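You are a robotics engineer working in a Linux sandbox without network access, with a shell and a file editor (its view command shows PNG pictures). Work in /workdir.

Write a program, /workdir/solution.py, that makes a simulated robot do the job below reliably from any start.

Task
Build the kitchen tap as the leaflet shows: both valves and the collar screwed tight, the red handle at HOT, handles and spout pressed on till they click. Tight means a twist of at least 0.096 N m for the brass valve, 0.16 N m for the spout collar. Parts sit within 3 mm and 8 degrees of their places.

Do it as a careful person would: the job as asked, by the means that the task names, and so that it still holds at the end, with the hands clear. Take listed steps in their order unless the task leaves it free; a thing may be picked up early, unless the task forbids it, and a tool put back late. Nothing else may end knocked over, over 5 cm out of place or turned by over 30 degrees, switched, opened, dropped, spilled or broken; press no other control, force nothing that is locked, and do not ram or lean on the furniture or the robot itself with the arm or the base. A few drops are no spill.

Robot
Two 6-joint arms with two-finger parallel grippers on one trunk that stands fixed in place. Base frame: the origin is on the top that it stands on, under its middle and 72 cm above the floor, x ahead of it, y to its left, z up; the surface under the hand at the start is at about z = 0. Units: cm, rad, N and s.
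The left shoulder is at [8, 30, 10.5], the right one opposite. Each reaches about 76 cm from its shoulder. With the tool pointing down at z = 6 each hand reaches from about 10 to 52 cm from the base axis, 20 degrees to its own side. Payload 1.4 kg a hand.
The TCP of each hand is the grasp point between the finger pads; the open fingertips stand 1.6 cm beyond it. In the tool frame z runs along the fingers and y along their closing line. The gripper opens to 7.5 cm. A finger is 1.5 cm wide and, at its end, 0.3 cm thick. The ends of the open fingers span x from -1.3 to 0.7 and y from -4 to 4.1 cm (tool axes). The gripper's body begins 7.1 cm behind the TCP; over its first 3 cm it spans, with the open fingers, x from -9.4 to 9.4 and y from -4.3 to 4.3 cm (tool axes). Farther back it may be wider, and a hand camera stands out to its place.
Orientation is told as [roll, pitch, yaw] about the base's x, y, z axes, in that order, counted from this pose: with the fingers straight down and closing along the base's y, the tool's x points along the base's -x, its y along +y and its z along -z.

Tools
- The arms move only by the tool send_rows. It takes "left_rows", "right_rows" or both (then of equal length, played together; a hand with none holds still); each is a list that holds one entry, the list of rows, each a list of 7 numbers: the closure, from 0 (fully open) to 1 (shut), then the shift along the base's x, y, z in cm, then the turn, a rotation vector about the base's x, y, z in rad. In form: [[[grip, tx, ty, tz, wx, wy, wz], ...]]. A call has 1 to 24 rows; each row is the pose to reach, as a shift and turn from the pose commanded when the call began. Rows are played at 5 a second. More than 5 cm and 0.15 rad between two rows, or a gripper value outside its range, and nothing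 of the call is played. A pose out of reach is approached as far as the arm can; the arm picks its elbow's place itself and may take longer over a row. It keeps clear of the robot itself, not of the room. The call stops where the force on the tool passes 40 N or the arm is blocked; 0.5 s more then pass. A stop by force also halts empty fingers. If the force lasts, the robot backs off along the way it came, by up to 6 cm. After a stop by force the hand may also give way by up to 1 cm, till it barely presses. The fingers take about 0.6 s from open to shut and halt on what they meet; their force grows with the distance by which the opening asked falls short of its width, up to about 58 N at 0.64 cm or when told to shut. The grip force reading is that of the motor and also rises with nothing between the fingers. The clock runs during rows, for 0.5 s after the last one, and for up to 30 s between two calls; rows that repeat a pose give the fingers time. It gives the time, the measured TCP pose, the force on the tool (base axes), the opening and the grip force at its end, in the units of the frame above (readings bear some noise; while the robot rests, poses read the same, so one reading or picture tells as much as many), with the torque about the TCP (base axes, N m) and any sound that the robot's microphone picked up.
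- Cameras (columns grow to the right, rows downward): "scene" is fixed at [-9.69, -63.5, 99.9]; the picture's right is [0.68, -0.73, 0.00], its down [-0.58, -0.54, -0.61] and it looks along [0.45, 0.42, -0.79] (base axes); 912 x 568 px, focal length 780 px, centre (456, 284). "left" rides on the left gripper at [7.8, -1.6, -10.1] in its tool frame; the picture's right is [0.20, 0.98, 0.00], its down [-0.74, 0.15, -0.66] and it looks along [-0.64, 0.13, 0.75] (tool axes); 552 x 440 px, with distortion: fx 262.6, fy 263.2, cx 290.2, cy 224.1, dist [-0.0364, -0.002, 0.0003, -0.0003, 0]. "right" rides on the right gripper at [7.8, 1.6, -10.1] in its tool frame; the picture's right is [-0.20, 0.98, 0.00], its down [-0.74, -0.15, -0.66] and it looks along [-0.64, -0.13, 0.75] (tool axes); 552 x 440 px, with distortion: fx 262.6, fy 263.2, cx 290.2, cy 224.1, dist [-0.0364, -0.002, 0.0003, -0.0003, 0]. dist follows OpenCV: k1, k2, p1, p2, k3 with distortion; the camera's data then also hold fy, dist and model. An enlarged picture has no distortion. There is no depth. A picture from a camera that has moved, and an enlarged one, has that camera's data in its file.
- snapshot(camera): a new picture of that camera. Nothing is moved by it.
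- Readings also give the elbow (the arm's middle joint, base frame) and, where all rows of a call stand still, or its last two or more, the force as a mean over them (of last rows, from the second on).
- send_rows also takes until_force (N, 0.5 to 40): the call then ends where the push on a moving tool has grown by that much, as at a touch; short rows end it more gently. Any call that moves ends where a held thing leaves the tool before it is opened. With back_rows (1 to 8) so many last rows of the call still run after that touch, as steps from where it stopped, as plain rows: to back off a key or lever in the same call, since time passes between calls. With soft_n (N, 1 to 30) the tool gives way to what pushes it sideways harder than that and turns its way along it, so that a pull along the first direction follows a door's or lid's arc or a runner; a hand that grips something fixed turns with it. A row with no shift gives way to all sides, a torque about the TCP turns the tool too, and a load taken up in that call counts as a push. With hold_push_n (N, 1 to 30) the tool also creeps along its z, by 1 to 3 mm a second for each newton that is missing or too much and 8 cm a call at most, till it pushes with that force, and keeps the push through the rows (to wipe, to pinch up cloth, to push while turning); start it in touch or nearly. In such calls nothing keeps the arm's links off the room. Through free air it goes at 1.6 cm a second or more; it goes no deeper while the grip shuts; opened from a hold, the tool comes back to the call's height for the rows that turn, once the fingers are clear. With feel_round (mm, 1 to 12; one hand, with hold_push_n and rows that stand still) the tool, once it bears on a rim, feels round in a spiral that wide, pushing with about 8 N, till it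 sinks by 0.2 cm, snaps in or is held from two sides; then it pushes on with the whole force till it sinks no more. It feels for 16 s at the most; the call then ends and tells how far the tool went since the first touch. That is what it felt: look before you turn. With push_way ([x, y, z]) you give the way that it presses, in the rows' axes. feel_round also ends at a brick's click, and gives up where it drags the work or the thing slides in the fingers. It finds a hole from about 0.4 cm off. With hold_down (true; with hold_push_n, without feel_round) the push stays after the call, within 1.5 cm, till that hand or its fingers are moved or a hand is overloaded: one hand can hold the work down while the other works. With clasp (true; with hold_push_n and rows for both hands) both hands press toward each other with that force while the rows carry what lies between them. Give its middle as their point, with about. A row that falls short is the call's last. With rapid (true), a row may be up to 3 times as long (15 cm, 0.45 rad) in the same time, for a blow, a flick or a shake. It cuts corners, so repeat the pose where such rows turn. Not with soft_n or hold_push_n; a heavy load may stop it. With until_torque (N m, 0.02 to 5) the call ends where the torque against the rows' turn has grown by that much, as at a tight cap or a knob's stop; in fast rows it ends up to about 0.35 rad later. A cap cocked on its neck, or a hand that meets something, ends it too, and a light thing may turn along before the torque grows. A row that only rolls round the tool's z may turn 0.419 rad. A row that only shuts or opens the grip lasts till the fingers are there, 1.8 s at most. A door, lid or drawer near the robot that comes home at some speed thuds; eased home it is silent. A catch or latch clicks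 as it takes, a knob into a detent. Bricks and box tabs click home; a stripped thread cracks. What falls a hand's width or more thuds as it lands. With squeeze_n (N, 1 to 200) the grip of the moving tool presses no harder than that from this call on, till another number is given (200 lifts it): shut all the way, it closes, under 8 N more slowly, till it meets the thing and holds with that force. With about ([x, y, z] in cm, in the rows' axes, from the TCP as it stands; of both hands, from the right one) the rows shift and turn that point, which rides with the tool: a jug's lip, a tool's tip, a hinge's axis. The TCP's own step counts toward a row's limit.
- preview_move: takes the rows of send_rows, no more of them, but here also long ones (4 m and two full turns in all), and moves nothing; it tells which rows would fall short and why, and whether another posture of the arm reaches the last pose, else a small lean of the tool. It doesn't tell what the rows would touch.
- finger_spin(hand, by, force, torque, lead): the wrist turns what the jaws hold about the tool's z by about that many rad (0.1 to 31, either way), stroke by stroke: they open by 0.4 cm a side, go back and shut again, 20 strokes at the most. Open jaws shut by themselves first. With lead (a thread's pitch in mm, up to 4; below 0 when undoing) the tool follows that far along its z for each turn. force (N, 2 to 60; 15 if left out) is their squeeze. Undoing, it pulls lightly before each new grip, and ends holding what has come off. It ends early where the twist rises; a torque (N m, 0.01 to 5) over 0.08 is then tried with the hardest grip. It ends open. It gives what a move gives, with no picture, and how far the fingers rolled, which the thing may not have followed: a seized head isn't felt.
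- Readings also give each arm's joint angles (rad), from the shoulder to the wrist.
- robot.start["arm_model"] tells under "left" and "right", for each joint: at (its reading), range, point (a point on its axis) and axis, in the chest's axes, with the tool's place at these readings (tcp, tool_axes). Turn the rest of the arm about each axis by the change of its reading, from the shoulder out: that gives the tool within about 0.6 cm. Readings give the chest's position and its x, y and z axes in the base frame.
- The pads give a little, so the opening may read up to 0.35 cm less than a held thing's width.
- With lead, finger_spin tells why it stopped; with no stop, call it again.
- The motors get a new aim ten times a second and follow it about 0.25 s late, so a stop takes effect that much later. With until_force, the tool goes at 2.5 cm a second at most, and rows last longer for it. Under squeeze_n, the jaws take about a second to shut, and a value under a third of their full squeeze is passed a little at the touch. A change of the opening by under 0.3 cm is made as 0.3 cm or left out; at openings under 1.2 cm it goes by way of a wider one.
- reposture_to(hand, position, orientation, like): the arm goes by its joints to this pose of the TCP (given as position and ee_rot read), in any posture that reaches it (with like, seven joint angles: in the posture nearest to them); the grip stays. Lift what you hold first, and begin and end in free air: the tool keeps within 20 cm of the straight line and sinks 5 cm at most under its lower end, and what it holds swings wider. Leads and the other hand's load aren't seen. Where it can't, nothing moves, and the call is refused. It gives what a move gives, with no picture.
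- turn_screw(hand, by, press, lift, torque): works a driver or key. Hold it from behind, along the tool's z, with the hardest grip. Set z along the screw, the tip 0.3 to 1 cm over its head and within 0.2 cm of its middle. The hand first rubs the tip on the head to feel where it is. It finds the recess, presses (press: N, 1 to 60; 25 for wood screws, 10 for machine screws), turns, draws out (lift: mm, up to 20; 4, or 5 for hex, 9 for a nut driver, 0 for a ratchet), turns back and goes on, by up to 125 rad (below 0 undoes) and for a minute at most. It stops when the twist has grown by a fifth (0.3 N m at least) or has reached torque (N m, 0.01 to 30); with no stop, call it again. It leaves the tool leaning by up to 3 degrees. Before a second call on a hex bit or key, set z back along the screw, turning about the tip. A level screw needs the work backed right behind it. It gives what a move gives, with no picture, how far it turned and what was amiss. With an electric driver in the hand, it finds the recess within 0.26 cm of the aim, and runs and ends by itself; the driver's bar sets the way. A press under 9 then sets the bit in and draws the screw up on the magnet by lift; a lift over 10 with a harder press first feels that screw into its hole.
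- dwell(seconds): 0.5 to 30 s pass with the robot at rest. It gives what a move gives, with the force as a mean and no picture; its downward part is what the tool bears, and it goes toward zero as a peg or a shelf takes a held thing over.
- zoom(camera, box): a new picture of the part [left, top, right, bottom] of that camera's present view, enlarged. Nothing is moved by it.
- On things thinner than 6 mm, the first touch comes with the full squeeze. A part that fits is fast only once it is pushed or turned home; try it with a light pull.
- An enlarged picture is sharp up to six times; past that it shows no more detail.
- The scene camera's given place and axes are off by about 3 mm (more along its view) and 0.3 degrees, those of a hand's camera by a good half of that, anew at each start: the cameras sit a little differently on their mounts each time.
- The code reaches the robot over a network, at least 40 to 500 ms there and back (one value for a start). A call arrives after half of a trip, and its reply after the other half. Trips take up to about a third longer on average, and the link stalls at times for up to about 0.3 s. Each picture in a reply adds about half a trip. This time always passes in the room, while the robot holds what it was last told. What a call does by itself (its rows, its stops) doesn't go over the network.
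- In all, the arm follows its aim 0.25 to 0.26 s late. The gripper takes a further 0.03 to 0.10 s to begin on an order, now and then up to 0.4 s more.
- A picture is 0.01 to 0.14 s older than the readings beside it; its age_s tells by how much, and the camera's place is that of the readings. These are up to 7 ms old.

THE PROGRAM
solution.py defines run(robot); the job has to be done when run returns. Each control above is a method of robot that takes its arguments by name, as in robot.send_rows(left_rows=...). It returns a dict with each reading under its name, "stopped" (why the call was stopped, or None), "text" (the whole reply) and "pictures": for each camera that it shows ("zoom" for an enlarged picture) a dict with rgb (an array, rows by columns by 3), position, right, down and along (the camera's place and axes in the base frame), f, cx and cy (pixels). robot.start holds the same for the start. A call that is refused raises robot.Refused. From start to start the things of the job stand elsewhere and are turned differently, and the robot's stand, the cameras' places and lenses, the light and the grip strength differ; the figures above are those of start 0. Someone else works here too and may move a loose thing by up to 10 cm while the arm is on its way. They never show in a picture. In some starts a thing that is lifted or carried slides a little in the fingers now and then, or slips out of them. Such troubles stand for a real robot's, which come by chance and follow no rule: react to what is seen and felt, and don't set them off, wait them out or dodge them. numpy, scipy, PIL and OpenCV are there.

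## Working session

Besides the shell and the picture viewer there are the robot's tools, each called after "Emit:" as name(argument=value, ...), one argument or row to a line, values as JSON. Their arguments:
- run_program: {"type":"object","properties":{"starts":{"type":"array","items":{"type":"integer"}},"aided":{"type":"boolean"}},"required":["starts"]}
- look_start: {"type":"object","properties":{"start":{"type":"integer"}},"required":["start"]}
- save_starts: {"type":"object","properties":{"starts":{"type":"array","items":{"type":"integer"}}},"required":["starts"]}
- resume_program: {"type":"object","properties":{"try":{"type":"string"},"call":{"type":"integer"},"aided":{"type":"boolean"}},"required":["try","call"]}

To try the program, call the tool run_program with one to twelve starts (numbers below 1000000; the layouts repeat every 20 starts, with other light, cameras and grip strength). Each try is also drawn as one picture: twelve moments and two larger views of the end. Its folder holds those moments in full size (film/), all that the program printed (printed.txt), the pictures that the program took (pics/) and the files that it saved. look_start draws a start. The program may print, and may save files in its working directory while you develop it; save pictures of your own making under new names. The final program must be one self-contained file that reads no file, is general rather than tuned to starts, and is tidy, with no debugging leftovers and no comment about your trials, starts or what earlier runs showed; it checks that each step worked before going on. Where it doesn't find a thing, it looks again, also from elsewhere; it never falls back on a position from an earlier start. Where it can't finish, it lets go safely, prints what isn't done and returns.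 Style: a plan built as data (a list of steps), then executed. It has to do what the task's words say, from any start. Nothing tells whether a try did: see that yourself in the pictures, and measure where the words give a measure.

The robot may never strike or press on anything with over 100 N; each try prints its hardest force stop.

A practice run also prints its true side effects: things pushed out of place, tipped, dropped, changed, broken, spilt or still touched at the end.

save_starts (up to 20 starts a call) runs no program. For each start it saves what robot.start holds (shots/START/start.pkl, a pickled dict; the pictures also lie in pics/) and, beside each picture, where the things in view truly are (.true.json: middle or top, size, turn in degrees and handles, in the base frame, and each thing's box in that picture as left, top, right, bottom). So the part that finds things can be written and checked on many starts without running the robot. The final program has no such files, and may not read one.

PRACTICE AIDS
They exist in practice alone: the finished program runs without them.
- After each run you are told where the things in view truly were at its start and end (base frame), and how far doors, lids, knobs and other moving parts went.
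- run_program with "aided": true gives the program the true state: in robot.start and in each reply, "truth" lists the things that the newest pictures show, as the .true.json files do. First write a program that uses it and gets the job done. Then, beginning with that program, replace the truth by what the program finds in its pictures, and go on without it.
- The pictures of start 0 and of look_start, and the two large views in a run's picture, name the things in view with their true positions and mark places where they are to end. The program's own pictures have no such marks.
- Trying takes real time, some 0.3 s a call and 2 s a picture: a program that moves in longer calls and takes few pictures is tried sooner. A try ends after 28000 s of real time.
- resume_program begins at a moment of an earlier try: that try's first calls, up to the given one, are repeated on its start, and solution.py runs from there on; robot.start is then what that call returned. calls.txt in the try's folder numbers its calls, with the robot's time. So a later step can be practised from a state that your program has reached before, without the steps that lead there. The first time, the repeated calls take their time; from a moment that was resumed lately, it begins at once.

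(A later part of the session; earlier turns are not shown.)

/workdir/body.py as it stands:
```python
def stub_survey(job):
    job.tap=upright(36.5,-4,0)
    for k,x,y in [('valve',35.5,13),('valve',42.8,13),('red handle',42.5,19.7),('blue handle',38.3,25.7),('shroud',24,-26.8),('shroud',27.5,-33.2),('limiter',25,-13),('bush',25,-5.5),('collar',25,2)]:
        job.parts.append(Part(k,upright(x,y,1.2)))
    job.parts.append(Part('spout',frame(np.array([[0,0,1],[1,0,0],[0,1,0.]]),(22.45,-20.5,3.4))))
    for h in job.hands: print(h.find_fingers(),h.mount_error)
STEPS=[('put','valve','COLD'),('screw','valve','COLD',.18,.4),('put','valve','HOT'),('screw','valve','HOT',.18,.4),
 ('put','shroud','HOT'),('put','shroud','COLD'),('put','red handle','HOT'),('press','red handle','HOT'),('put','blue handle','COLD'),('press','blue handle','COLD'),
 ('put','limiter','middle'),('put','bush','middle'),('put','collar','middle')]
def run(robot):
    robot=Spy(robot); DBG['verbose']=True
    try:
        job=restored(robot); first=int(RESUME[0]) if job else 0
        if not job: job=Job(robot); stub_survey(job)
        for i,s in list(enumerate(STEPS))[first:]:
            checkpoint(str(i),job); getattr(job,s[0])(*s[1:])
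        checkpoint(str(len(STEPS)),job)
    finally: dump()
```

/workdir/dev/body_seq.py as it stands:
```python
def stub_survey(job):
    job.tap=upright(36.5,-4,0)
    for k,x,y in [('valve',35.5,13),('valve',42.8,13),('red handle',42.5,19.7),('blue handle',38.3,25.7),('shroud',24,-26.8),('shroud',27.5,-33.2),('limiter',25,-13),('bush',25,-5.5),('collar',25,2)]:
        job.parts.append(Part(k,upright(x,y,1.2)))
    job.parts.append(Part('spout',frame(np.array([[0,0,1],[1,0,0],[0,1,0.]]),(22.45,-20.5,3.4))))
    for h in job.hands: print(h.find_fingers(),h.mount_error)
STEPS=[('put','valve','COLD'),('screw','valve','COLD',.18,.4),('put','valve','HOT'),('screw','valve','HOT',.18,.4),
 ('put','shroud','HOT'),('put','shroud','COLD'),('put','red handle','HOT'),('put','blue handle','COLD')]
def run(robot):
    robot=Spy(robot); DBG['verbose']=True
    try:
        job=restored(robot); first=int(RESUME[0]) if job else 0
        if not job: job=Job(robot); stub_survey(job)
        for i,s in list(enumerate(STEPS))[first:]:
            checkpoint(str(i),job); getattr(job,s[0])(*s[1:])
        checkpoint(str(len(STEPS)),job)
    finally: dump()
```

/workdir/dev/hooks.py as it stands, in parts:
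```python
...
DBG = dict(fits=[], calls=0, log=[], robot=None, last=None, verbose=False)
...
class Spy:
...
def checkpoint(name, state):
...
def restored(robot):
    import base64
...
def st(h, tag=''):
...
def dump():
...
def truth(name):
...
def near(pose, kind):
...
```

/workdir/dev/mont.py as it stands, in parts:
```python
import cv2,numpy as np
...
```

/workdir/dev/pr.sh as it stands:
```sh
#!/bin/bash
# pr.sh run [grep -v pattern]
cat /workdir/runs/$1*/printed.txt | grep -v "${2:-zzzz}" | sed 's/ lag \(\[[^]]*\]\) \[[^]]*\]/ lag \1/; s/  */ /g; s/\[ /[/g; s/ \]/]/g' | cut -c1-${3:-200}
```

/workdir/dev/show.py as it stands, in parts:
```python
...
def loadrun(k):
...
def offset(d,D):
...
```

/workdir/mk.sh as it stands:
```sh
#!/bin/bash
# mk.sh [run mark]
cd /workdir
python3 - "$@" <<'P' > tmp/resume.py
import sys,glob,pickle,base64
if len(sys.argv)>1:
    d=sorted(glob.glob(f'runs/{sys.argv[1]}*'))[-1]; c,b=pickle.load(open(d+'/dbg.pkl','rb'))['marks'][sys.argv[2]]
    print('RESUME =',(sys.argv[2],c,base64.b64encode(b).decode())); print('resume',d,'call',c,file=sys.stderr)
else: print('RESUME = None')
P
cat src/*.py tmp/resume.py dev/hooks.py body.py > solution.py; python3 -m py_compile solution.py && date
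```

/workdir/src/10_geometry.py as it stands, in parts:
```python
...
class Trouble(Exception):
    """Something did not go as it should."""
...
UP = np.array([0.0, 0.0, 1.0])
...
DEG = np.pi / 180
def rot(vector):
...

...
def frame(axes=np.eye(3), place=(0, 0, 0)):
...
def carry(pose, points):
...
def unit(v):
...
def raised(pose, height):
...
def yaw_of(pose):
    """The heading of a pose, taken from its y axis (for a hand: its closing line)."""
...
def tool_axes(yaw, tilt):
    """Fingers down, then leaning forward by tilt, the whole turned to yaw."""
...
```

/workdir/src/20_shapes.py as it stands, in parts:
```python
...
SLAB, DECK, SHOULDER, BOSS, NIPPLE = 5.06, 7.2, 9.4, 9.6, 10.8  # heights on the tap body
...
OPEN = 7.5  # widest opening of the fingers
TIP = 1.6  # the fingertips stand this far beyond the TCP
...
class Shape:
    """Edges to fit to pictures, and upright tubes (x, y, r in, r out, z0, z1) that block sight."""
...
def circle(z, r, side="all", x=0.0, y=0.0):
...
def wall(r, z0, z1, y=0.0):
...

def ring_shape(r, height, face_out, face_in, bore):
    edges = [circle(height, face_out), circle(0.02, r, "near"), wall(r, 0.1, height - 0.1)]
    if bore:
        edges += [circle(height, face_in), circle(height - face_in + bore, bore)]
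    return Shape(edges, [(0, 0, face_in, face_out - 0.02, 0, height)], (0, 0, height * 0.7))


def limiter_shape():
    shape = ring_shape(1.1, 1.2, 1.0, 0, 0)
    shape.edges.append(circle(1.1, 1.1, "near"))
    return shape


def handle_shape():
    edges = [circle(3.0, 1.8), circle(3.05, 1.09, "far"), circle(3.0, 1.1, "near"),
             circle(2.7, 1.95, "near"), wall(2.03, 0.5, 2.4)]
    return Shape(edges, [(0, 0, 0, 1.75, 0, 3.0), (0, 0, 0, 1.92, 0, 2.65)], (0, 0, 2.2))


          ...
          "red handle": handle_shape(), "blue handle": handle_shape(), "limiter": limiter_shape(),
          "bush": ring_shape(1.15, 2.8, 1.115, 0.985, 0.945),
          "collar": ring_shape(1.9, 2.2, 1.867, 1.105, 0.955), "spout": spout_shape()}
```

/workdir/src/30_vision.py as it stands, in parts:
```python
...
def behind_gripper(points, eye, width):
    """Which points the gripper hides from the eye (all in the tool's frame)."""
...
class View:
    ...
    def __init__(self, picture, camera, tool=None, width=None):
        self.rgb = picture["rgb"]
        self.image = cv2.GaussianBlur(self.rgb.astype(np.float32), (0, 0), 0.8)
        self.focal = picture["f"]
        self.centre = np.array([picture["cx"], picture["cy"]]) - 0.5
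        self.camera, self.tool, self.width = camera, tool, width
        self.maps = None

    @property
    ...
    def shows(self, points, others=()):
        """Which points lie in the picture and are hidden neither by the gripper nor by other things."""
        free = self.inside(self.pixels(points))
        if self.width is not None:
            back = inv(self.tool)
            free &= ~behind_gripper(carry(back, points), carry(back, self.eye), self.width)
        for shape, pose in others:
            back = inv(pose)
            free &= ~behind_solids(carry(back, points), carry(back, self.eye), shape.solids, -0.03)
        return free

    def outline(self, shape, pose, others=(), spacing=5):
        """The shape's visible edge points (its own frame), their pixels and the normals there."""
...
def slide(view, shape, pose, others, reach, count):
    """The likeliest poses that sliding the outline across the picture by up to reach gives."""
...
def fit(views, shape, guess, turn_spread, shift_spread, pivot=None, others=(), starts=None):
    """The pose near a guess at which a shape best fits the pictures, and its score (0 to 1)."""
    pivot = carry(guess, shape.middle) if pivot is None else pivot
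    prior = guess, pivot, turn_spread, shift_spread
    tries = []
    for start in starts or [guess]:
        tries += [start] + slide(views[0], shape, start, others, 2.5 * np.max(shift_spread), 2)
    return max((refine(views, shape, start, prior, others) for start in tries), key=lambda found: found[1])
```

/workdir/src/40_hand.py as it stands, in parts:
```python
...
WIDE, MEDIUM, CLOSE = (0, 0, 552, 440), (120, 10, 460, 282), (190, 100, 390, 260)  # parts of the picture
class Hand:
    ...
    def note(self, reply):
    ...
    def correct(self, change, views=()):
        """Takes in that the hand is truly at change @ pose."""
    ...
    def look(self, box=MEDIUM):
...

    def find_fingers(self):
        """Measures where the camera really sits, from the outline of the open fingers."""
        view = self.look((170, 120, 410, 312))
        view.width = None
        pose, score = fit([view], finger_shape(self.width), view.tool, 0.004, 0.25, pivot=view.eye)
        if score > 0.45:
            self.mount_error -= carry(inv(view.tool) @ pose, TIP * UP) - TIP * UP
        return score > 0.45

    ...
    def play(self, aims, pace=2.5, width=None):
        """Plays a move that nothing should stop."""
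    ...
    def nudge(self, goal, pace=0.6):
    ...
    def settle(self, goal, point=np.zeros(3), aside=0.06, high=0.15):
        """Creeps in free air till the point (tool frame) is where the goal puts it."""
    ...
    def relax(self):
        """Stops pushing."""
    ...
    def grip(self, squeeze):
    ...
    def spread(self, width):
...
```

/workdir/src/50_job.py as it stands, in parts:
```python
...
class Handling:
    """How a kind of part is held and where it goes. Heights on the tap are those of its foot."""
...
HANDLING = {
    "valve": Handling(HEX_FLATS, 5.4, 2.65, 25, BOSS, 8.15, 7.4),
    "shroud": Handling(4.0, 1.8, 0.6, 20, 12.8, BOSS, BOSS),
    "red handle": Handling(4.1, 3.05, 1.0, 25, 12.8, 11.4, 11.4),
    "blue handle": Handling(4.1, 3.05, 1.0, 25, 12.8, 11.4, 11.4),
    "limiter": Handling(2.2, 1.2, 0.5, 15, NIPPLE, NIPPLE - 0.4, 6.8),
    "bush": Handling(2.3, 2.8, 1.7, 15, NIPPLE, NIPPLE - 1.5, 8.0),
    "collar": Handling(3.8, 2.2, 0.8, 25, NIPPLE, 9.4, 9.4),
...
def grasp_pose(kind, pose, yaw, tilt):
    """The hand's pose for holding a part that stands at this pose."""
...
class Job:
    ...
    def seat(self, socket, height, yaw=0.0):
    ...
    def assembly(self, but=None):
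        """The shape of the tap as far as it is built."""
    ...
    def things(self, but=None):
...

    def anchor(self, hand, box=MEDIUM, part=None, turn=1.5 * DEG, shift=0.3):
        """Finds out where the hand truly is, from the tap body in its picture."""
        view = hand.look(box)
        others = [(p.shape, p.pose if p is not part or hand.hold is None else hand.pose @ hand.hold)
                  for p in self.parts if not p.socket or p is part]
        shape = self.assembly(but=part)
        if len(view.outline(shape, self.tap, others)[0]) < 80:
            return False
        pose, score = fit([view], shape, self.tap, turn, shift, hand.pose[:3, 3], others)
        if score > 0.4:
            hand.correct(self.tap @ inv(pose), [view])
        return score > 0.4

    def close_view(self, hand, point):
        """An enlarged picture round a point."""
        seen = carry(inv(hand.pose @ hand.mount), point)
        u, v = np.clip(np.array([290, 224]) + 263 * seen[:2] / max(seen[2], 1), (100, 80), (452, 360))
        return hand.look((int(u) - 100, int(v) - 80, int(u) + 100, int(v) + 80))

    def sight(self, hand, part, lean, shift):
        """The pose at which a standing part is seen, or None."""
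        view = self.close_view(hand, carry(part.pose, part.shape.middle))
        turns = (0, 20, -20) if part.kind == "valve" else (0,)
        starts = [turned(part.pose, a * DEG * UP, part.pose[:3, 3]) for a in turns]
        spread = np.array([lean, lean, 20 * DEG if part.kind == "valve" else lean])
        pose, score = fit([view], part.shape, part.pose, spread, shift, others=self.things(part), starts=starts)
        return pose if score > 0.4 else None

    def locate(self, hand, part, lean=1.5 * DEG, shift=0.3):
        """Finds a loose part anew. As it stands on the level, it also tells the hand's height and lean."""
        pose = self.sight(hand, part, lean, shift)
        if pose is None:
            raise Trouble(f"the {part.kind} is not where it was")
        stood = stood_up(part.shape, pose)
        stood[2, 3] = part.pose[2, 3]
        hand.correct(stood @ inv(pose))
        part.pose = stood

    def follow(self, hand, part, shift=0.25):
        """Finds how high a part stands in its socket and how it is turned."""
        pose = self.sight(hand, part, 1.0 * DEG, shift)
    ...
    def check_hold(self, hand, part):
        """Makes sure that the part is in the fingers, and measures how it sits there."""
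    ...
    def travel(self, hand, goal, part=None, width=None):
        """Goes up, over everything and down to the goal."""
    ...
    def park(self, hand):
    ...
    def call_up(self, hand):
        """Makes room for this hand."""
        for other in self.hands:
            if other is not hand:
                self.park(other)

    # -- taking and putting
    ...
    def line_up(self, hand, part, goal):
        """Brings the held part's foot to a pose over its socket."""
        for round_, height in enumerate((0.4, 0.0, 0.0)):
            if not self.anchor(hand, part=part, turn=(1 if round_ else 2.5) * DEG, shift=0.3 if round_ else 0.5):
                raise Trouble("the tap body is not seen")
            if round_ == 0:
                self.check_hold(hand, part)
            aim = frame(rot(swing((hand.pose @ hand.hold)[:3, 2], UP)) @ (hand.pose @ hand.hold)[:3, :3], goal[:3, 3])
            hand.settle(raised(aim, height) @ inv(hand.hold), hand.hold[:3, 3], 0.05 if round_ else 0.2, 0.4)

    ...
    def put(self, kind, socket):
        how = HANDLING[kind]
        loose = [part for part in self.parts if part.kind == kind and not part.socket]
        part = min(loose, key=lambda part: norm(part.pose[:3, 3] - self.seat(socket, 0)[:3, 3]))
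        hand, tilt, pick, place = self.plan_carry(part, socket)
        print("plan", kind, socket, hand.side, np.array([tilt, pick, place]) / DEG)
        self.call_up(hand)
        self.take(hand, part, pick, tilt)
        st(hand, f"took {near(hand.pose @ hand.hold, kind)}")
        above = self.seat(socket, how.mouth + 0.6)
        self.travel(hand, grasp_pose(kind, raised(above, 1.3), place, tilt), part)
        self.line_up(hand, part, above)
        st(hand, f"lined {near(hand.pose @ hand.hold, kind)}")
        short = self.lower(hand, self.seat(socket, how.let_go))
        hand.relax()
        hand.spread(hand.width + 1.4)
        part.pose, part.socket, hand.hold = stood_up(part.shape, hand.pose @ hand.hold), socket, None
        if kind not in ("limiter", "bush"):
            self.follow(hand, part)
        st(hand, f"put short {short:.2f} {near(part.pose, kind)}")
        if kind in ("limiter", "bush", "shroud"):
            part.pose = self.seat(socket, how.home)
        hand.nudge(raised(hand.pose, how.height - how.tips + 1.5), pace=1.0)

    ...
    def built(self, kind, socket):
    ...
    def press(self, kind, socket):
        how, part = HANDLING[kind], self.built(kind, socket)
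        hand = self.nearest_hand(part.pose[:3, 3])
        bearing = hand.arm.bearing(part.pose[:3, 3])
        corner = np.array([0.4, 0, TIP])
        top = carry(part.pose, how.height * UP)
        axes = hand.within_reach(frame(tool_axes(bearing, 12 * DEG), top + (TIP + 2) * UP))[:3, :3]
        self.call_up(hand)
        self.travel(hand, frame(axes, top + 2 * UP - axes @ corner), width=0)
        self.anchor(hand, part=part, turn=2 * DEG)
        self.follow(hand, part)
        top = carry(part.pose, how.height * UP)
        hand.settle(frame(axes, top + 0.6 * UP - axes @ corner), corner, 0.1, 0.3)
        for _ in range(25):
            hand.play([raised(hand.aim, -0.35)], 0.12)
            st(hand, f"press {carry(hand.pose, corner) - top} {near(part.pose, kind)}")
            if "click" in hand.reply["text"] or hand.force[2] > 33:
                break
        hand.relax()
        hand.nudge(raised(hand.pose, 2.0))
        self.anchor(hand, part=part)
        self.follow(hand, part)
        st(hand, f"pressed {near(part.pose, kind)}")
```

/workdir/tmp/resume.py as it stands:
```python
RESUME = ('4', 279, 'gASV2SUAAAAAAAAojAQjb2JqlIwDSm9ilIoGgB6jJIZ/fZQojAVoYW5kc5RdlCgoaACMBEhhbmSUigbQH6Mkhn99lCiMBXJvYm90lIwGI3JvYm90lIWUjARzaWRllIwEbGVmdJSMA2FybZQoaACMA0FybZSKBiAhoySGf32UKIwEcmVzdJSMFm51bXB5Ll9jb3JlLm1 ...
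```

```bash
cd /workdir && python3 - <<'E'
import re
s=open('src/20_shapes.py').read()
a=s.index('def ring_shape(');b=s.index('def handle_shape():')
s=s[:a]+'''def ring_shape(r, height, face_out, face_in, bore):
    edges = [circle(height, face_out), circle(0.02, r, "near"), wall(r, 0.1, height - 0.1),
             circle(height, face_in), circle(height - face_in + bore, bore)]
    return Shape(edges, [(0, 0, face_in, face_out - 0.02, 0, height)], (0, 0, height * 0.7))


def limiter_shape():
    edges = [circle(1.2, 0.99), circle(1.095, 1.08, "near"), circle(0.11, 1.08, "near"), wall(1.08, 0.1, 1.1)]
    return Shape(edges, [(0, 0, 0, 0.97, 0, 1.2)], (0, 0, 0.8))


def bush_shape():
    edges = [circle(2.8, 1.112), circle(2.8, 0.928, "near"), circle(2.77, 0.9, "far"),
             circle(0.11, 1.125, "near"), wall(1.125, 0.1, 2.7)]
    return Shape(edges, [(0, 0, 0.95, 1.09, 0, 2.8)], (0, 0, 2.0))


'''+s[b:]
s=s.replace('"bush": ring_shape(1.15, 2.8, 1.115, 0.985, 0.945)','"bush": bush_shape()')
open('src/20_shapes.py','w').write(s)

s=open('src/30_vision.py').read()
s=s.replace('''        self.camera, self.tool, self.width = camera, tool, width
''','''        self.camera, self.tool, self.width = camera, tool, width
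        self.strangers = []  # pose and opening of other grippers in sight
''')
s=s.replace('''        if self.width is not None:
            back = inv(self.tool)
            free &= ~behind_gripper(carry(back, points), carry(back, self.eye), self.width)
''','''        for tool, width in self.strangers + [(self.tool, self.width)] * (self.width is not None):
            back = inv(tool)
            free &= ~behind_gripper(carry(back, points), carry(back, self.eye), width)
''')
s=s.replace('''    tries = []
    for start in starts or [guess]:
        tries += [start] + slide(views[0], shape, start, others, 2.5 * np.max(shift_spread), 2)
''','''    reach = 2.5 * np.hypot(np.max(shift_spread), np.min(turn_spread) * norm(carry(guess, shape.middle) - pivot))
    tries = []
    for start in starts or [guess]:
        tries += [start] + slide(views[0], shape, start, others, reach, 2)
''')
open('src/30_vision.py','w').write(s)

s=open('src/50_job.py').read()
s=s.replace('''    "red handle": Handling(4.1, 3.05, 1.0, 25, 12.8, 11.4, 11.4),
    "blue handle": Handling(4.1, 3.05, 1.0, 25, 12.8, 11.4, 11.4),
    "limiter": Handling(2.2, 1.2, 0.5, 15, NIPPLE, NIPPLE - 0.4, 6.8),
    "bush": Handling(2.3, 2.8, 1.7, 15, NIPPLE, NIPPLE - 1.5, 8.0),''','''    "red handle": Handling(4.1, 3.05, 1.0, 25, 12.8, 11.65, 11.45),
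    "blue handle": Handling(4.1, 3.05, 1.0, 25, 12.8, 11.65, 11.45),
    "limiter": Handling(2.2, 1.2, 0.65, 15, NIPPLE, NIPPLE - 0.5, 6.8),
    "bush": Handling(2.3, 2.8, 1.7, 15, NIPPLE, NIPPLE - 1.3, 8.0),''')
s=s.replace('''    def anchor(self, hand, box=MEDIUM, part=None, turn=1.5 * DEG, shift=0.3):
        """Finds out where the hand truly is, from the tap body in its picture."""
        view = hand.look(box)
        others = [(p.shape, p.pose if p is not part or hand.hold is None else hand.pose @ hand.hold)
                  for p in self.parts if not p.socket or p is part]
        shape = self.assembly(but=part)
        if len(view.outline(shape, self.tap, others)[0]) < 80:
            return False
        pose, score = fit([view], shape, self.tap, turn, shift, hand.pose[:3, 3], others)
        if score > 0.4:
            hand.correct(self.tap @ inv(pose), [view])
        return score > 0.4

    def close_view(self, hand, point):
        """An enlarged picture round a point."""
        seen = carry(inv(hand.pose @ hand.mount), point)
        u, v = np.clip(np.array([290, 224]) + 263 * seen[:2] / max(seen[2], 1), (100, 80), (452, 360))
        return hand.look((int(u) - 100, int(v) - 80, int(u) + 100, int(v) + 80))
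''','''    def anchor(self, hand, box=MEDIUM, part=None, turn=1.5 * DEG, shift=0.3):
        """Finds out where the hand truly is, from the tap body in its picture. Gives that view, or None."""
        view, other = hand.look(box), self.other(hand)
        view.strangers.append((other.pose, other.width))
        holder = next((h for h in self.hands if h.hold is not None), None)
        others = [(p.shape, holder.pose @ holder.hold if p is part and holder else p.pose)
                  for p in self.parts if not p.socket or p is part]
        shape = self.assembly(but=part)
        if len(view.outline(shape, self.tap, others)[0]) < 80:
            return None
        pose, score = fit([view], shape, self.tap, turn, shift, hand.pose[:3, 3], others)
        if score < 0.4:
            return None
        hand.correct(self.tap @ inv(pose), [view])
        return view

    def other(self, hand):
        return self.hands[hand is self.hands[0]]

    def close_view(self, hand, point):
        return hand.look(hand.box_round(point, 5.0))

    def watch(self, watcher, point, part=None):
        """Brings a free hand's camera to look at a point from the side."""
        toward = unit(np.r_[watcher.arm.base - point[:2], 0]) @ rot(np.sign(watcher.arm.base[1]) * 20 * DEG * UP)
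        axes = tool_axes(np.arctan2(-toward[1], -toward[0]), 34 * DEG)
        self.travel(watcher, frame(axes, point + 19 * toward + 12 * UP), width=OPEN)
        if not self.anchor(watcher, watcher.box_round(point, 15.0), part, 3 * DEG, 0.5):
            raise Trouble("the tap body is not seen from the side")

    def cross_check(self, hand, part, view):
        """Measures how the part sits in the fingers with both cameras; one alone misjudges its distance."""
        watcher, guess = self.other(hand), hand.pose @ hand.hold
        side = self.anchor(watcher, watcher.box_round(guess[:3, 3] - UP, 7.5), part, 0.3 * DEG, 0.2)
        if side:
            pose, score = fit([side, view], part.shape, guess, 1.5 * DEG, 0.2, others=self.things(part))
            print("    cross", near(guess, part.kind), near(pose, part.kind), truth("tap body"))
            if score > 0.35:
                hand.hold = inv(hand.pose) @ pose
''')
s=s.replace('''        for other in self.hands:
            if other is not hand:
                self.park(other)
''','''        self.park(self.other(hand))
''')
s=s.replace('''            if not self.anchor(hand, part=part, turn=(1 if round_ else 2.5) * DEG, shift=0.3 if round_ else 0.5):
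                raise Trouble("the tap body is not seen")
            if round_ == 0:
                self.check_hold(hand, part)
''','''            view = self.anchor(hand, part=part, turn=(1 if round_ else 2.5) * DEG, shift=0.3 if round_ else 0.5)
            if not view:
                raise Trouble("the tap body is not seen")
            if round_ == 0:
                self.check_hold(hand, part)
            if round_ == 1 and part.kind in ("limiter", "bush", "collar"):
                self.watch(self.other(hand), goal[:3, 3], part)
                self.cross_check(hand, part, view)
''')
s=s.replace('''        st(hand, f"put short {short:.2f} {near(part.pose, kind)}")''','''        self.close_view(self.other(hand), part.pose[:3, 3])
        st(hand, f"put short {short:.2f} {near(part.pose, kind)}")''')
s=s.replace('if "click" in hand.reply["text"]','if "snap" in hand.reply["text"]')
open('src/50_job.py','w').write(s)

s=open('src/40_hand.py').read()
s=s.replace('''    def find_fingers(self):''','''    def box_round(self, point, half_width):
        """The part of the camera's picture that shows so many cm to either side of a point."""
        seen = carry(inv(self.pose @ self.mount), point)
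        half = np.clip(263 * half_width / norm(seen), 46, 270) * np.array([1, 0.8])
        middle = np.clip((290, 224) + 263 * seen[:2] / max(seen[2], 1), half, (552, 440) - half)
        return [int(v) for v in (*middle - half, *middle + half)]

    def find_fingers(self):''')
open('src/40_hand.py','w').write(s)

s=open('body.py').read()
s=s.replace("('put','collar','middle')]","('put','collar','middle'),('screw','collar','middle',.15,.4)]")
s=s.replace("        for i,s in list(","""        if job and RESUME[1]==539:
            for p in job.parts:
                if p.socket: p.pose=job.seat(p.socket,HANDLING[p.kind].home,yaw_of(p.pose))
        for i,s in list(""")
open('body.py','w').write(s)
E
./mk.sh 013 10
```

```text
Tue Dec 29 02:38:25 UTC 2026resume runs/013_start5 call 539
```

Emit:
resume_program(
  try="013_start5",
  call=539,
  aided=true,
)

```text
start 5: the program ran to its end; ended at 1994 s after 440 calls; force stops 0; side effects: none; picture: runs/014_start5/film.png
truly, at the start (base frame, cm): valve shroud middle [24.0, -26.8, 2.1], turned -90.0 degrees; flow limiter middle [25.0, -13.0, 1.8], turned -90.0 degrees; spout bush middle [25.0, -5.5, 2.6], turned -90.0 degrees; brass valve middle [35.5, 13.0, 3.9], turned -90.0 degrees; red tap handle middle [42.5, 19.7, 2.7], turned -90.0 degrees; brass valve middle [42.8, 13.0, 3.9], turned -90.0 degrees; blue tap handle middle [38.3, 25.7, 2.7], turned -90.0 degrees; spout collar middle [25.0, 2.0, 2.3], turned -90.0 degrees; swan neck spout middle [33.2, -27.0, 3.4], turned -125.0 degrees; tap leaflet middle [58.6, -43.6, 13.3], turned -93.0 degrees; tap body middle [36.5, -4.0, 6.0], turned -90.0 degrees; tap kit board middle [32.5, -4.0, 1.4], turned -90.0 degrees; vice jaw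 middle [41.4, 64.0, 9.3], slid to -0.2 (shut -0.2, open 5.5); worktop end piece middle [72.0, 45.0, 19.4], turned 0.0 degrees; vice handle middle [29.3, 64.0, 5.7], turned to 0.0 degrees (shut 0.0, open 4900.0); orange t-shirt middle [7.7, -59.7, 4.4], its own corners (two of the hem, then the upper outer ends) [[-1.7, -60.5, 0.3], [8.7, -57.9, 0.2], [-0.4, -72.6, 1.2], [0.8, -53.8, 0.1]], the middle of its top edge [18.7, -62.9, 0.5], 12% lying open
truly, at the end (base frame, cm): valve shroud middle [36.5, 4.6, 10.5], turned -96.0 degrees; valve shroud middle [36.4, -12.4, 10.5], turned -52.0 degrees; flow limiter middle [36.5, -4.0, 7.8], turned -66.0 degrees; spout bush middle [36.3, -4.1, 11.5], turned -103.0 degrees; brass valve middle [36.5, -12.5, 10.1], turned -114.0 degrees; red tap handle middle [36.5, 4.5, 13.0], turned -113.0 degrees; brass valve middle [36.5, 4.5, 10.1], turned -100.0 degrees; blue tap handle middle [36.5, -12.5, 13.0], turned -135.0 degrees; spout collar middle [35.9, -4.3, 12.1], turned 86.0 degrees; swan neck spout middle [33.3, -27.0, 3.4], turned -126.0 degrees; tap body middle [36.5, -4.0, 6.0], turned -90.0 degrees; tap kit board middle [32.5, -4.0, 1.4], turned -90.0 degrees; vice handle middle [29.3, 64.0, 5.7], turned to 0.0 degrees (shut 0.0, open 4900.0); vice jaw middle [41.4, 64.0, 9.3], slid to -0.2 (shut -0.2, open 5.5)
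truly, parts that move: vice jaw slides from -2 (shut) to 55 (open) mm: -2 at the start, -2 to -2 on the way, -2 at the end; vice handle turns from 0 (shut) to 4900 (open) degrees: 0 at the start, 0 to 0 on the way, 0 at the end
 [36.5 -4.  11.9] lean 0.0 true ([36.0, -4.4, 12.2], 97.0, 9) tcp [36.17 -3.97 13.31] yaw -36.6 lag [-0.3  -0.53 -0.02] [-1.03  0.64  0.14] F [-1.1 -1.2 -0.9] T [0.01 0.   0.01] w 3.6
[967] tighten est [36.5 -4.  11.9] lean 0.0 true ([35.9, -4.4, 12.2], 96.0, 9) tcp [36.16 -3.96 13.31] yaw -37.5 lag [-0.3  -0.53 -0.02] [-1.13  0.6  -0.15] F [1.3 0.3 1.4] T [0.03 0.03 0.02] w 3.6
[968] tighten est [36.5 -4.  11.9] lean 0.0 true ([35.9, -4.4, 12.2], 95.0, 9) tcp [36.16 -3.94 13.3 ] yaw -38.7 lag [-0.3  -0.54 -0.01] [-1.06  0.87 -0.18] F [ 0.9 -0.4  0.4] T [0.01 0.03 0.01] w 3.6
[969] tighten est [36.5 -4.  11.9] lean 0.0 true ([35.9, -4.4, 12.2], 94.0, 8) tcp [36.17 -3.95 13.36] yaw -40.0 lag [-0.31 -0.52 -0.07] [-0.98  0.54 -0.11] F [-0.8 -1.7  0.1] T [ 0.02 -0.04  0.04] w 3.6
[970] tighten est [36.5 -4.  11.9] lean 0.0 true ([35.9, -4.4, 12.2], 92.0, 9) tcp [36.16 -3.92 13.35] yaw -41.4 lag [-0.31 -0.55 -0.06] [-1.17  0.67  0.13] F [0.8 0.5 0.1] T [0.02 0.04 0.03] w 3.6
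[971] tighten est [36.5 -4.  11.9] lean 0.0 true ([35.9, -4.4, 12.2], 92.0, 9) tcp [36.17 -3.91 13.34] yaw -42.3 lag [-0.32 -0.55 -0.05] [-1.16  0.61 -0.19] F [ 0.2  0.9 -0.1] T [0.03 0.02 0.03] w 3.6
[972] tighten est [36.5 -4.  11.9] lean 0.0 true ([35.9, -4.4, 12.2], 90.0, 9) tcp [36.17 -3.92 13.34] yaw -43.5 lag [-0.32 -0.53 -0.05] [-1.1   0.67 -0.19] F [-0.7  0.4 -0.1] T [ 0.04 -0.01  0.01] w 3.6
[973] tighten est [36.5 -4.  11.9] lean 0.0 true ([35.9, -4.3, 12.2], 89.0, 9) tcp [36.17 -3.91 13.34] yaw -44.6 lag [-0.33 -0.53 -0.05] [-1.09  0.7  -0.36] F [-2.4 -2.   0.4] T [ 0.02 -0.03  0.08] w 3.6
[974] tighten est [36.5 -4.  11.9] lean 0.0 true ([35.9, -4.3, 12.2], 88.0, 9) tcp [36.26 -3.98 13.37] yaw -46.4 lag [-0.42 -0.45 -0.08] [-1.19  0.77  0.31] F [0.6 0.3 0.5] T [ 0.06 -0.03 -0.02] w 3.6
[975] tighten est [36.5 -4.  11.9] lean 0.0 true ([35.9, -4.3, 12.2], 87.0, 9) tcp [36.24 -3.95 13.36] yaw -47.2 lag [-0.4  -0.48 -0.07] [-1.18  0.79 -0.09] F [-1.2 -1.3  0.1] T [ 0.02 -0.02  0.04] w 3.6
[976] tighten est [36.5 -4.  11.9] lean 0.0 true ([35.9, -4.3, 12.2], 86.0, 9) tcp [36.18 -3.89 13.37] yaw -48.4 lag [-0.34 -0.53 -0.08] [-1.09  0.73 -0.12] F [0.4 0.8 0.2] T [ 0.09 -0.03 -0.02] w 3.6
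   fit#50 [978] collar 0.72 d=[-0.   -0.09  0.06] rot=[ 6.4  -5.88  0.01]
[978] tight est [36.5  -4.   11.96] lean 0.0 true ([35.9, -4.3, 12.1], 86.0, 9) tcp [35.83 -4.01 13.37] yaw -48.7 lag [ 0.01 -0.32 -0.07] [-0.65  0.1   0.11] F [-0.2  1.2  0.3] T [0.01 0.05 0.02] w 5.52
== mark 14 at call 979
```

```bash
cd /workdir; dev/pr.sh 014 "tighten" 230 | head -75
```

```text
== mark 10 at call 539
plan limiter middle left [16. -66.14 -48.1]
 fit#0 [545] limiter 0.72 d=[-0.24 0.09 0.23] rot=[-1.63 0.68 0.]
 fit#1 [548] limiter 0.68 d=[0.1 -0.07 -0.09] rot=[-0.13 0.04 -0.]
 fit#2 [556] limiter 0.68 d=[-0.01 -0.02 -0.06] rot=[0.03 -0.07 -0.]
 fit#3 [565] limiter 0.67 d=[0.09 -0.01 0.06] rot=[-0.2 0.26 0.]
[566] took est [24.82 -12.93 3.68] lean 0.5 true ([25.1, -12.9, 3.6], -90.0, 1) tcp [24.68 -12.5 5.19] yaw -66.2 lag [0.01 -0.3 0.91] F [-0.4 0.7 -1.2] T [-0.02 0.01 -0.02] w 2.12
 fit#4 [569] tap 0.60 d=[0.02 0.33 -0.48] rot=[1.49 0.76 -1.76]
 fit#5 [570] limiter 0.85 d=[0.03 -0.02 -0.03] rot=[0.03 -0.06 0.]
 fit#6 [572] tap 0.60 d=[0.01 -0.02 -0.03] rot=[0.05 0.08 -0.16]
 fit#7 [575] tap 0.62 d=[-0.59 0.62 -0.42] rot=[0.79 2.85 -0.04]
 fit#8 [576] tap 0.55 d=[-0.05 -0.09 0.06] rot=[-0.02 -0.06 -0.05]
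 fit#9 [576] limiter 0.70 d=[0.24 -0.17 -0.25] rot=[-0.36 -0.79 -0.]
 cross est [36.49 -4.06 12.77] lean 0.5 true ([36.8, -4.2, 12.6], -72.0, 1) est [36.74 -4.24 12.51] lean 0.4 true ([36.8, -4.2, 12.6], -72.0, 1) [([36.6, -3.9, 6.0], -90.0, 0)]
 fit#10 [579] tap 0.60 d=[0.03 0.04 0.01] rot=[-0.05 -0.08 -0.13]
[582] lined est [36.5 -4.04 12.26] lean 0.3 true ([36.6, -3.9, 12.3], -72.0, 2) tcp [35.95 -3.5 14.07] yaw -45.5 lag [0.1 -0.04 0.33] F [-0.2 1.8 -1.1] T [-0.04 -0.02 0.02] w 2.12
[583] lower [-0.01 0.03 0.88] tcp [35.95 -3.45 13.59] yaw -45.5 lag [0.1 -0.07 0.41] F [1.8 -2. 0.8] T [0.02 0.03 -0.03] w 2.12
[584] lower [-0.01 0.01 0.38] tcp [35.95 -3.48 13.1] yaw -45.5 lag [0.1 -0.06 0.5] F [1.7 -2.1 1.1] T [0.02 -0.02 -0.01] w 2.12
[585] lower [0.02 -0. 0.32] tcp [35.97 -3.47 13.03] yaw -45.5 lag [0.09 -0.07 0.17] F [0. -0.4 0.6] T [0.02 -0.04 0.02] w 2.12
[586] lower [-0.01 -0.11 -0.15] tcp [35.94 -3.57 12.56] yaw -45.5 lag [0.11 0.03 0.24] F [0.9 -2. 1.9] T [0.05 0.03 0.01] w 2.12
[589] put short -0.15 est [36.45 -4.14 10.74] lean 0.0 true ([36.5, -3.9, 7.8], -66.0, 0) tcp [35.9 -3.6 12.55] yaw -45.1 lag [0.04 0.03 0.01] F [1.1 -1.2 0.5] T [0.02 0.01 -0.01] w 3.52
== mark 11 at call 590
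plan bush middle right [16. 52.17 40.42]
 fit#11 [595] bush 0.82 d=[0.24 -1.08 0.31] rot=[-1.14 -1.78 0.01]
 fit#12 [598] bush 0.80 d=[0.11 -0.06 -0.06] rot=[0.13 -0.08 -0.]
 fit#13 [606] bush 0.78 d=[-0.03 0.06 -0.03] rot=[0.06 0.03 -0.]
 fit#14 [609] bush 0.76 d=[0.05 0.03 0.01] rot=[-0.05 -0.15 0.]
[610] took est [25.22 -6.78 4.57] lean 0.9 true ([25.0, -5.7, 4.6], -90.0, 1) tcp [25.11 -6.95 6.63] yaw 52.1 lag [0.27 0.18 0.59] F [-0.2 -0.2 -0.7] T [0.03 0.02 -0.01] w 2.16
 fit#15 [613] tap 0.57 d=[0.28 -0.8 0.] rot=[-0.2 0.76 -0.53]
 fit#16 [614] bush 0.69 d=[-0.01 -0. -0.] rot=[-0.11 0.03 0.]
 fit#17 [616] tap 0.57 d=[-0.12 0.02 0.04] rot=[-0.2 0.11 -0.07]
 fit#18 [619] tap 0.62 d=[0.05 0.46 -0.52] rot=[0.79 0.59 0.4]
 fit#19 [620] tap 0.57 d=[-0.02 0.01 0.01] rot=[0.01 -0.13 -0.06]
 fit#20 [620] bush 0.66 d=[0.13 0.07 -0.14] rot=[-0.41 1.35 -0.01]
 cross est [36.55 -4.03 13.4] lean 0.4 true ([36.7, -3.9, 13.4], -101.0, 1) est [36.67 -3.97 13.25] lean 1.4 true ([36.7, -3.9, 13.4], -101.0, 1) [([36.6, -3.9, 6.0], -90.0, 0)]
 fit#21 [628] tap 0.57 d=[-0.07 0.08 -0.06] rot=[-0.02 -0.07 0.21]
[630] lined est [36.54 -4.03 12.54] lean 0.3 true ([36.6, -4.0, 12.7], -101.0, 1) tcp [36.2 -4.29 14.73] yaw 40.7 lag [0.01 0.04 0.52] F [1.4 1.1 -0.6] T [-0.02 -0.01 0.02] w 2.16
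[631] lower [-0.06 -0.09 1.44] tcp [36.11 -4.35 14.53] yaw 40.7 lag [0.07 0.12 0.32] F [1.8 1.5 0.9] T [-0.03 0.04 0.03] w 2.16
[632] lower [-0.01 0.02 1.04] tcp [36.15 -4.25 14.13] yaw 40.6 lag [0.07 0.08 0.32] F [2.5 2. 0.3] T [-0.07 0.03 0.] w 2.16
[633] lower [-0.03 -0.02 0.97] tcp [36.12 -4.29 14.05] yaw 40.6 lag [0.11 0.1 -0.] F [2. 2. 2.6] T [0.03 0.05 0.02] w 2.16
[634] lower [-0.02 -0.01 0.94] tcp [36.11 -4.3 14.02] yaw 40.6 lag [0.14 0.12 -0.37] F [2.4 1.7 4.7] T [0. 0.03 0.03] w 2.16
[635] lower [-0.03 0.02 0.83] tcp [36.08 -4.29 13.91] yaw 40.6 lag [0.19 0.12 -0.66] F [2.1 0.5 5.2] T [0. 0.05 0.01] w 2.16
[638] put short 0.83 est [36.45 -4.04 11.75] lean 0.0 true ([36.6, -3.9, 12.0], -101.0, 2) tcp [36.09 -4.31 13.93] yaw 40.6 lag [-0.01 0.02 -0.02] F [1.2 0.4 0.2] T [0.05 0. 0.01] w 3.56
== mark 12 at call 639
plan collar middle right [12. 89.27 40.42]
 fit#22 [644] collar 0.65 d=[0.32 -0.32 0.15] rot=[-0.83 -0.78 0.01]
 fit#23 [647] collar 0.64 d=[0.14 -0.1 0.] rot=[-0.13 -0.22 0.]
 fit#24 [650] collar 0.63 d=[0.03 -0.04 0.03] rot=[-0.02 0.01 -0.]
 fit#25 [656] collar 0.64 d=[0.04 0.03 -0.04] rot=[0.36 0.03 -0.]
[657] took est [25.46 1.27 3.91] lean 1.3 true ([25.1, 1.8, 3.9], -90.0, 1) tcp [25.49 1.07 5.3] yaw 89.4 lag [0.38 0.21 0.8] F [-0.4 0. -1.2] T [-0.01 0.02 -0.01] w 3.72
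 fit#26 [660] tap 0.57 d=[0.04 -0.05 -0.07] rot=[0.91 1.12 -0.15]
 fit#27 [661] collar 0.75 d=[-0. -0. 0.] rot=[-0.07 -0.11 0.01]
 fit#28 [663] tap 0.59 d=[-0.07 0.03 0.04] rot=[0.03 0.13 -0.05]
 fit#29 [666] tap 0.57 d=[0. -0.01 0.02] rot=[-0.04 -0.19 -0.11]
 fit#30 [667] tap 0.57 d=[0.04 -0.1 -0.08] rot=[0.04 0.16 -0.07]
 fit#31 [667] collar 0.67 d=[-0.03 -0.01 0.02] rot=[-0.6 -0.38 0.]
 cross est [36.56 -4.05 13.22] lean 0.3 true ([36.6, -4.0, 13.2], -139.0, 0) est [36.53 -4.06 13.24] lean 1.0 true ([36.6, -4.0, 13.2], -139.0, 0) [([36.6, -3.9, 6.0], -90.0, 0)]
 fit#32 [671] tap 0.57 d=[-0.05 0.13 -0.04] rot=[0.23 0.02 0.46]
[675] lined est [36.52 -3.98 12.52] lean 0.5 true ([36.7, -3.9, 12.6], -139.0, 0) tcp [36.39 -4.12 13.88] yaw 40.2 lag [-0.15 0.13 -0.18] F [3.3 2.3 2.9] T [-0.05 0.03 0.] w 3.72
[676] lower [0.04 0.01 1.99] tcp [36.39 -4.14 13.85] yaw 40.2 lag [-0.17 0.14 -0.55] F [3. 2.8 5.5] T [-0.07 -0.03 -0.01] w 3.72
[677] lower [0.01 0.03 1.91] tcp [36.34 -4.13 13.77] yaw 40.2 lag [-0.15 0.13 -0.87] F [1.9 1.2 7.] T [-0.07 -0.01 0.01] w 3.72
[678] lower [0. 0.02 1.89] tcp [36.32 -4.15 13.74] yaw 40.2 lag [-0.13 0.13 -1.24] F [2.6 1.5 7.3] T [-0.01 -0.05 -0.02] w 3.72
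[679] lower [0. 0.01 1.87] tcp [36.31 -4.17 13.72] yaw 40.2 lag [-0.12 0.13 -1.62] F [1.5 1.2 8.1] T [-0.05 -0.04 0.02] w 3.72
 fit#33 [682] collar 0.72 d=[0.07 -0.01 0.02] rot=[1.31 -1.23 -0.]
[683] put short 1.87 est [36.5 -4. 12.43] lean 0.0 true ([36.7, -4.0, 12.5], -140.0, 2) tcp [36.31 -4.13 13.8] yaw 40.0 lag [-0.04 -0.02 -0.07] F [0.4 0. 0.7] T [-0.01 0. -0.01] w 5.12
== mark 13 at call 684
 fit#34 [689] tap 0.58 d=[-0.04 0.01 -0.02] rot=[-0.2 -0.1 -0.2]
 fit#35 [690] collar 0.72 d=[0.13 -0.04 -0.] rot=[1.59 -1.34 0.]
 fit#36 [692] collar 0.73 d=[-0.07 -0.02 0.06] rot=[1.64 -1.18 -0.]
 est [36.5 -4. 12.49] lean 0.0 true ([36.7, -4.0, 12.5], -140.0, 2)
[699] stroke 0 120 tcp [36.45 -4.24 13.61] yaw -24.1 lag [-0.15 0.11 0.04] F [-2.7 -2. 0.] T [0.05 -0.02 0.07] w 3.72
[705] stroke 1 239 tcp [36.52 -4.17 13.84] yaw -24.4 lag [-0.08 0.13 -0.] F [0.4 0.5 0.8] T [-0.01 -0.05 0.03] w 3.64
[711] stroke 2 359 tcp [36.2 -4.45 13.64] yaw -24.2 lag [0.24 0.34 0.02] F [-0.8 -1.9 -0.6] T [0.01 0.03 0.04] w 3.68
 fit#37 [713] collar 0.72 d=[-0.18 -0.43 -0.1] rot=[3.56 -2.1 0.01]
 est [36.5 -4. 12.24] lean 0.0 true ([36.6, -4.4, 12.4], -132.0, 4)
```

```bash
cd /workdir && python3 - <<'E'
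import sys; sys.path.insert(0,'dev')
from show import *
d,D=loadrun('014');print(sorted(offset(d,D))[:30])
E
python3 dev/show.py 014 575 576 589 620 638 667 k=0.75 cols=3
```

```text
[545, 548, 556, 565, 569, 570, 572, 575, 576, 579, 589, 595, 598, 606, 609, 613, 614, 616, 619, 620, 628, 638, 644, 647, 650, 656, 660, 661, 663, 666]
```

View /workdir/tmp/a.png

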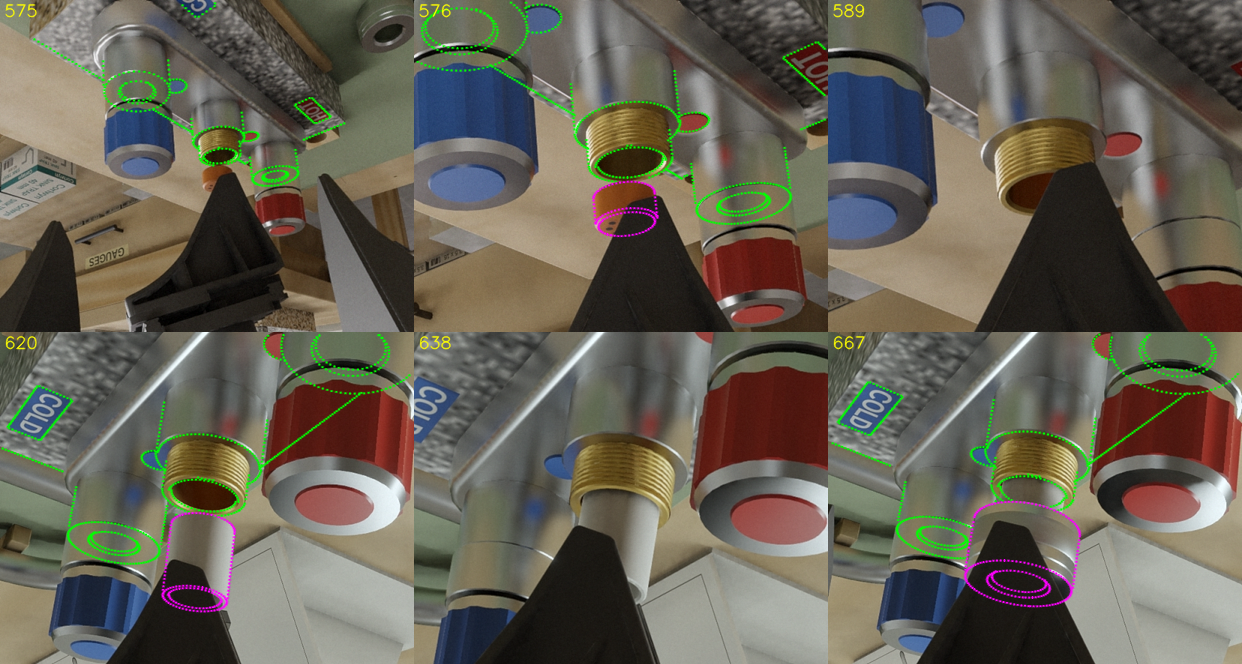

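```bash
cd /workdir && python3 - <<'E'
s=open('src/20_shapes.py').read()
s=s.replace('circle(1.2, 0.99), circle(1.095, 1.08, "near"), circle(0.11, 1.08, "near"), wall(1.08, 0.1, 1.1)','circle(1.2, 1.005), circle(1.1, 1.1, "near"), circle(0.1, 1.1, "near"), wall(1.1, 0.1, 1.1)')
s=s.replace('''circle(2.8, 1.112), circle(2.8, 0.928, "near"), circle(2.77, 0.9, "far"),
             circle(0.11, 1.125, "near"), wall(1.125, 0.1, 2.7)''','''circle(2.8, 1.13), circle(2.8, 0.943, "near"), circle(2.77, 0.915, "far"),
             circle(0.07, 1.143, "near"), wall(1.143, 0.1, 2.7)''')
open('src/20_shapes.py','w').write(s)
E
cp body.py dev/body_seq.py
cat > body.py <<'E'
def run(robot):
    robot=Spy(robot); DBG['verbose']=True
    try:
        job=restored(robot)
        hand=job.hands[1]; hand.note(robot.start)
        part=job.built('bush','middle'); part.pose=job.seat('middle',10.6)
        job.anchor(hand,part=part); job.follow(hand,part)
        g=grasp_pose('bush',raised(part.pose,.35),yaw_of(hand.pose),16*DEG)
        hand.settle(raised(g,.6),TIP*UP,.1,.2); hand.settle(g,TIP*UP,.08,.15)
        hand.grip(40); st(hand,'gripped '+near(part.pose,'bush'))
        z0=hand.pose[2,3]
        for i in range(22):
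            hand.play([raised(hand.aim,-.3)],.15); st(hand,f"push {truth('bush')}")
            if hand.force[2]>30 or hand.pose[2,3]<z0-1.7: break
        hand.relax(); hand.spread(3.6); st(hand,f"open {truth('bush')}")
        job.close_view(job.hands[0],part.pose[:3,3])
        hand.nudge(raised(hand.pose,2.5)); hand.look(CLOSE); st(hand,f"up {truth('bush')}")
        checkpoint('12',job)
    finally: dump()
E
./mk.sh 014 12
```

```text
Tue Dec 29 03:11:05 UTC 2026resume runs/014_start5 call 639
```

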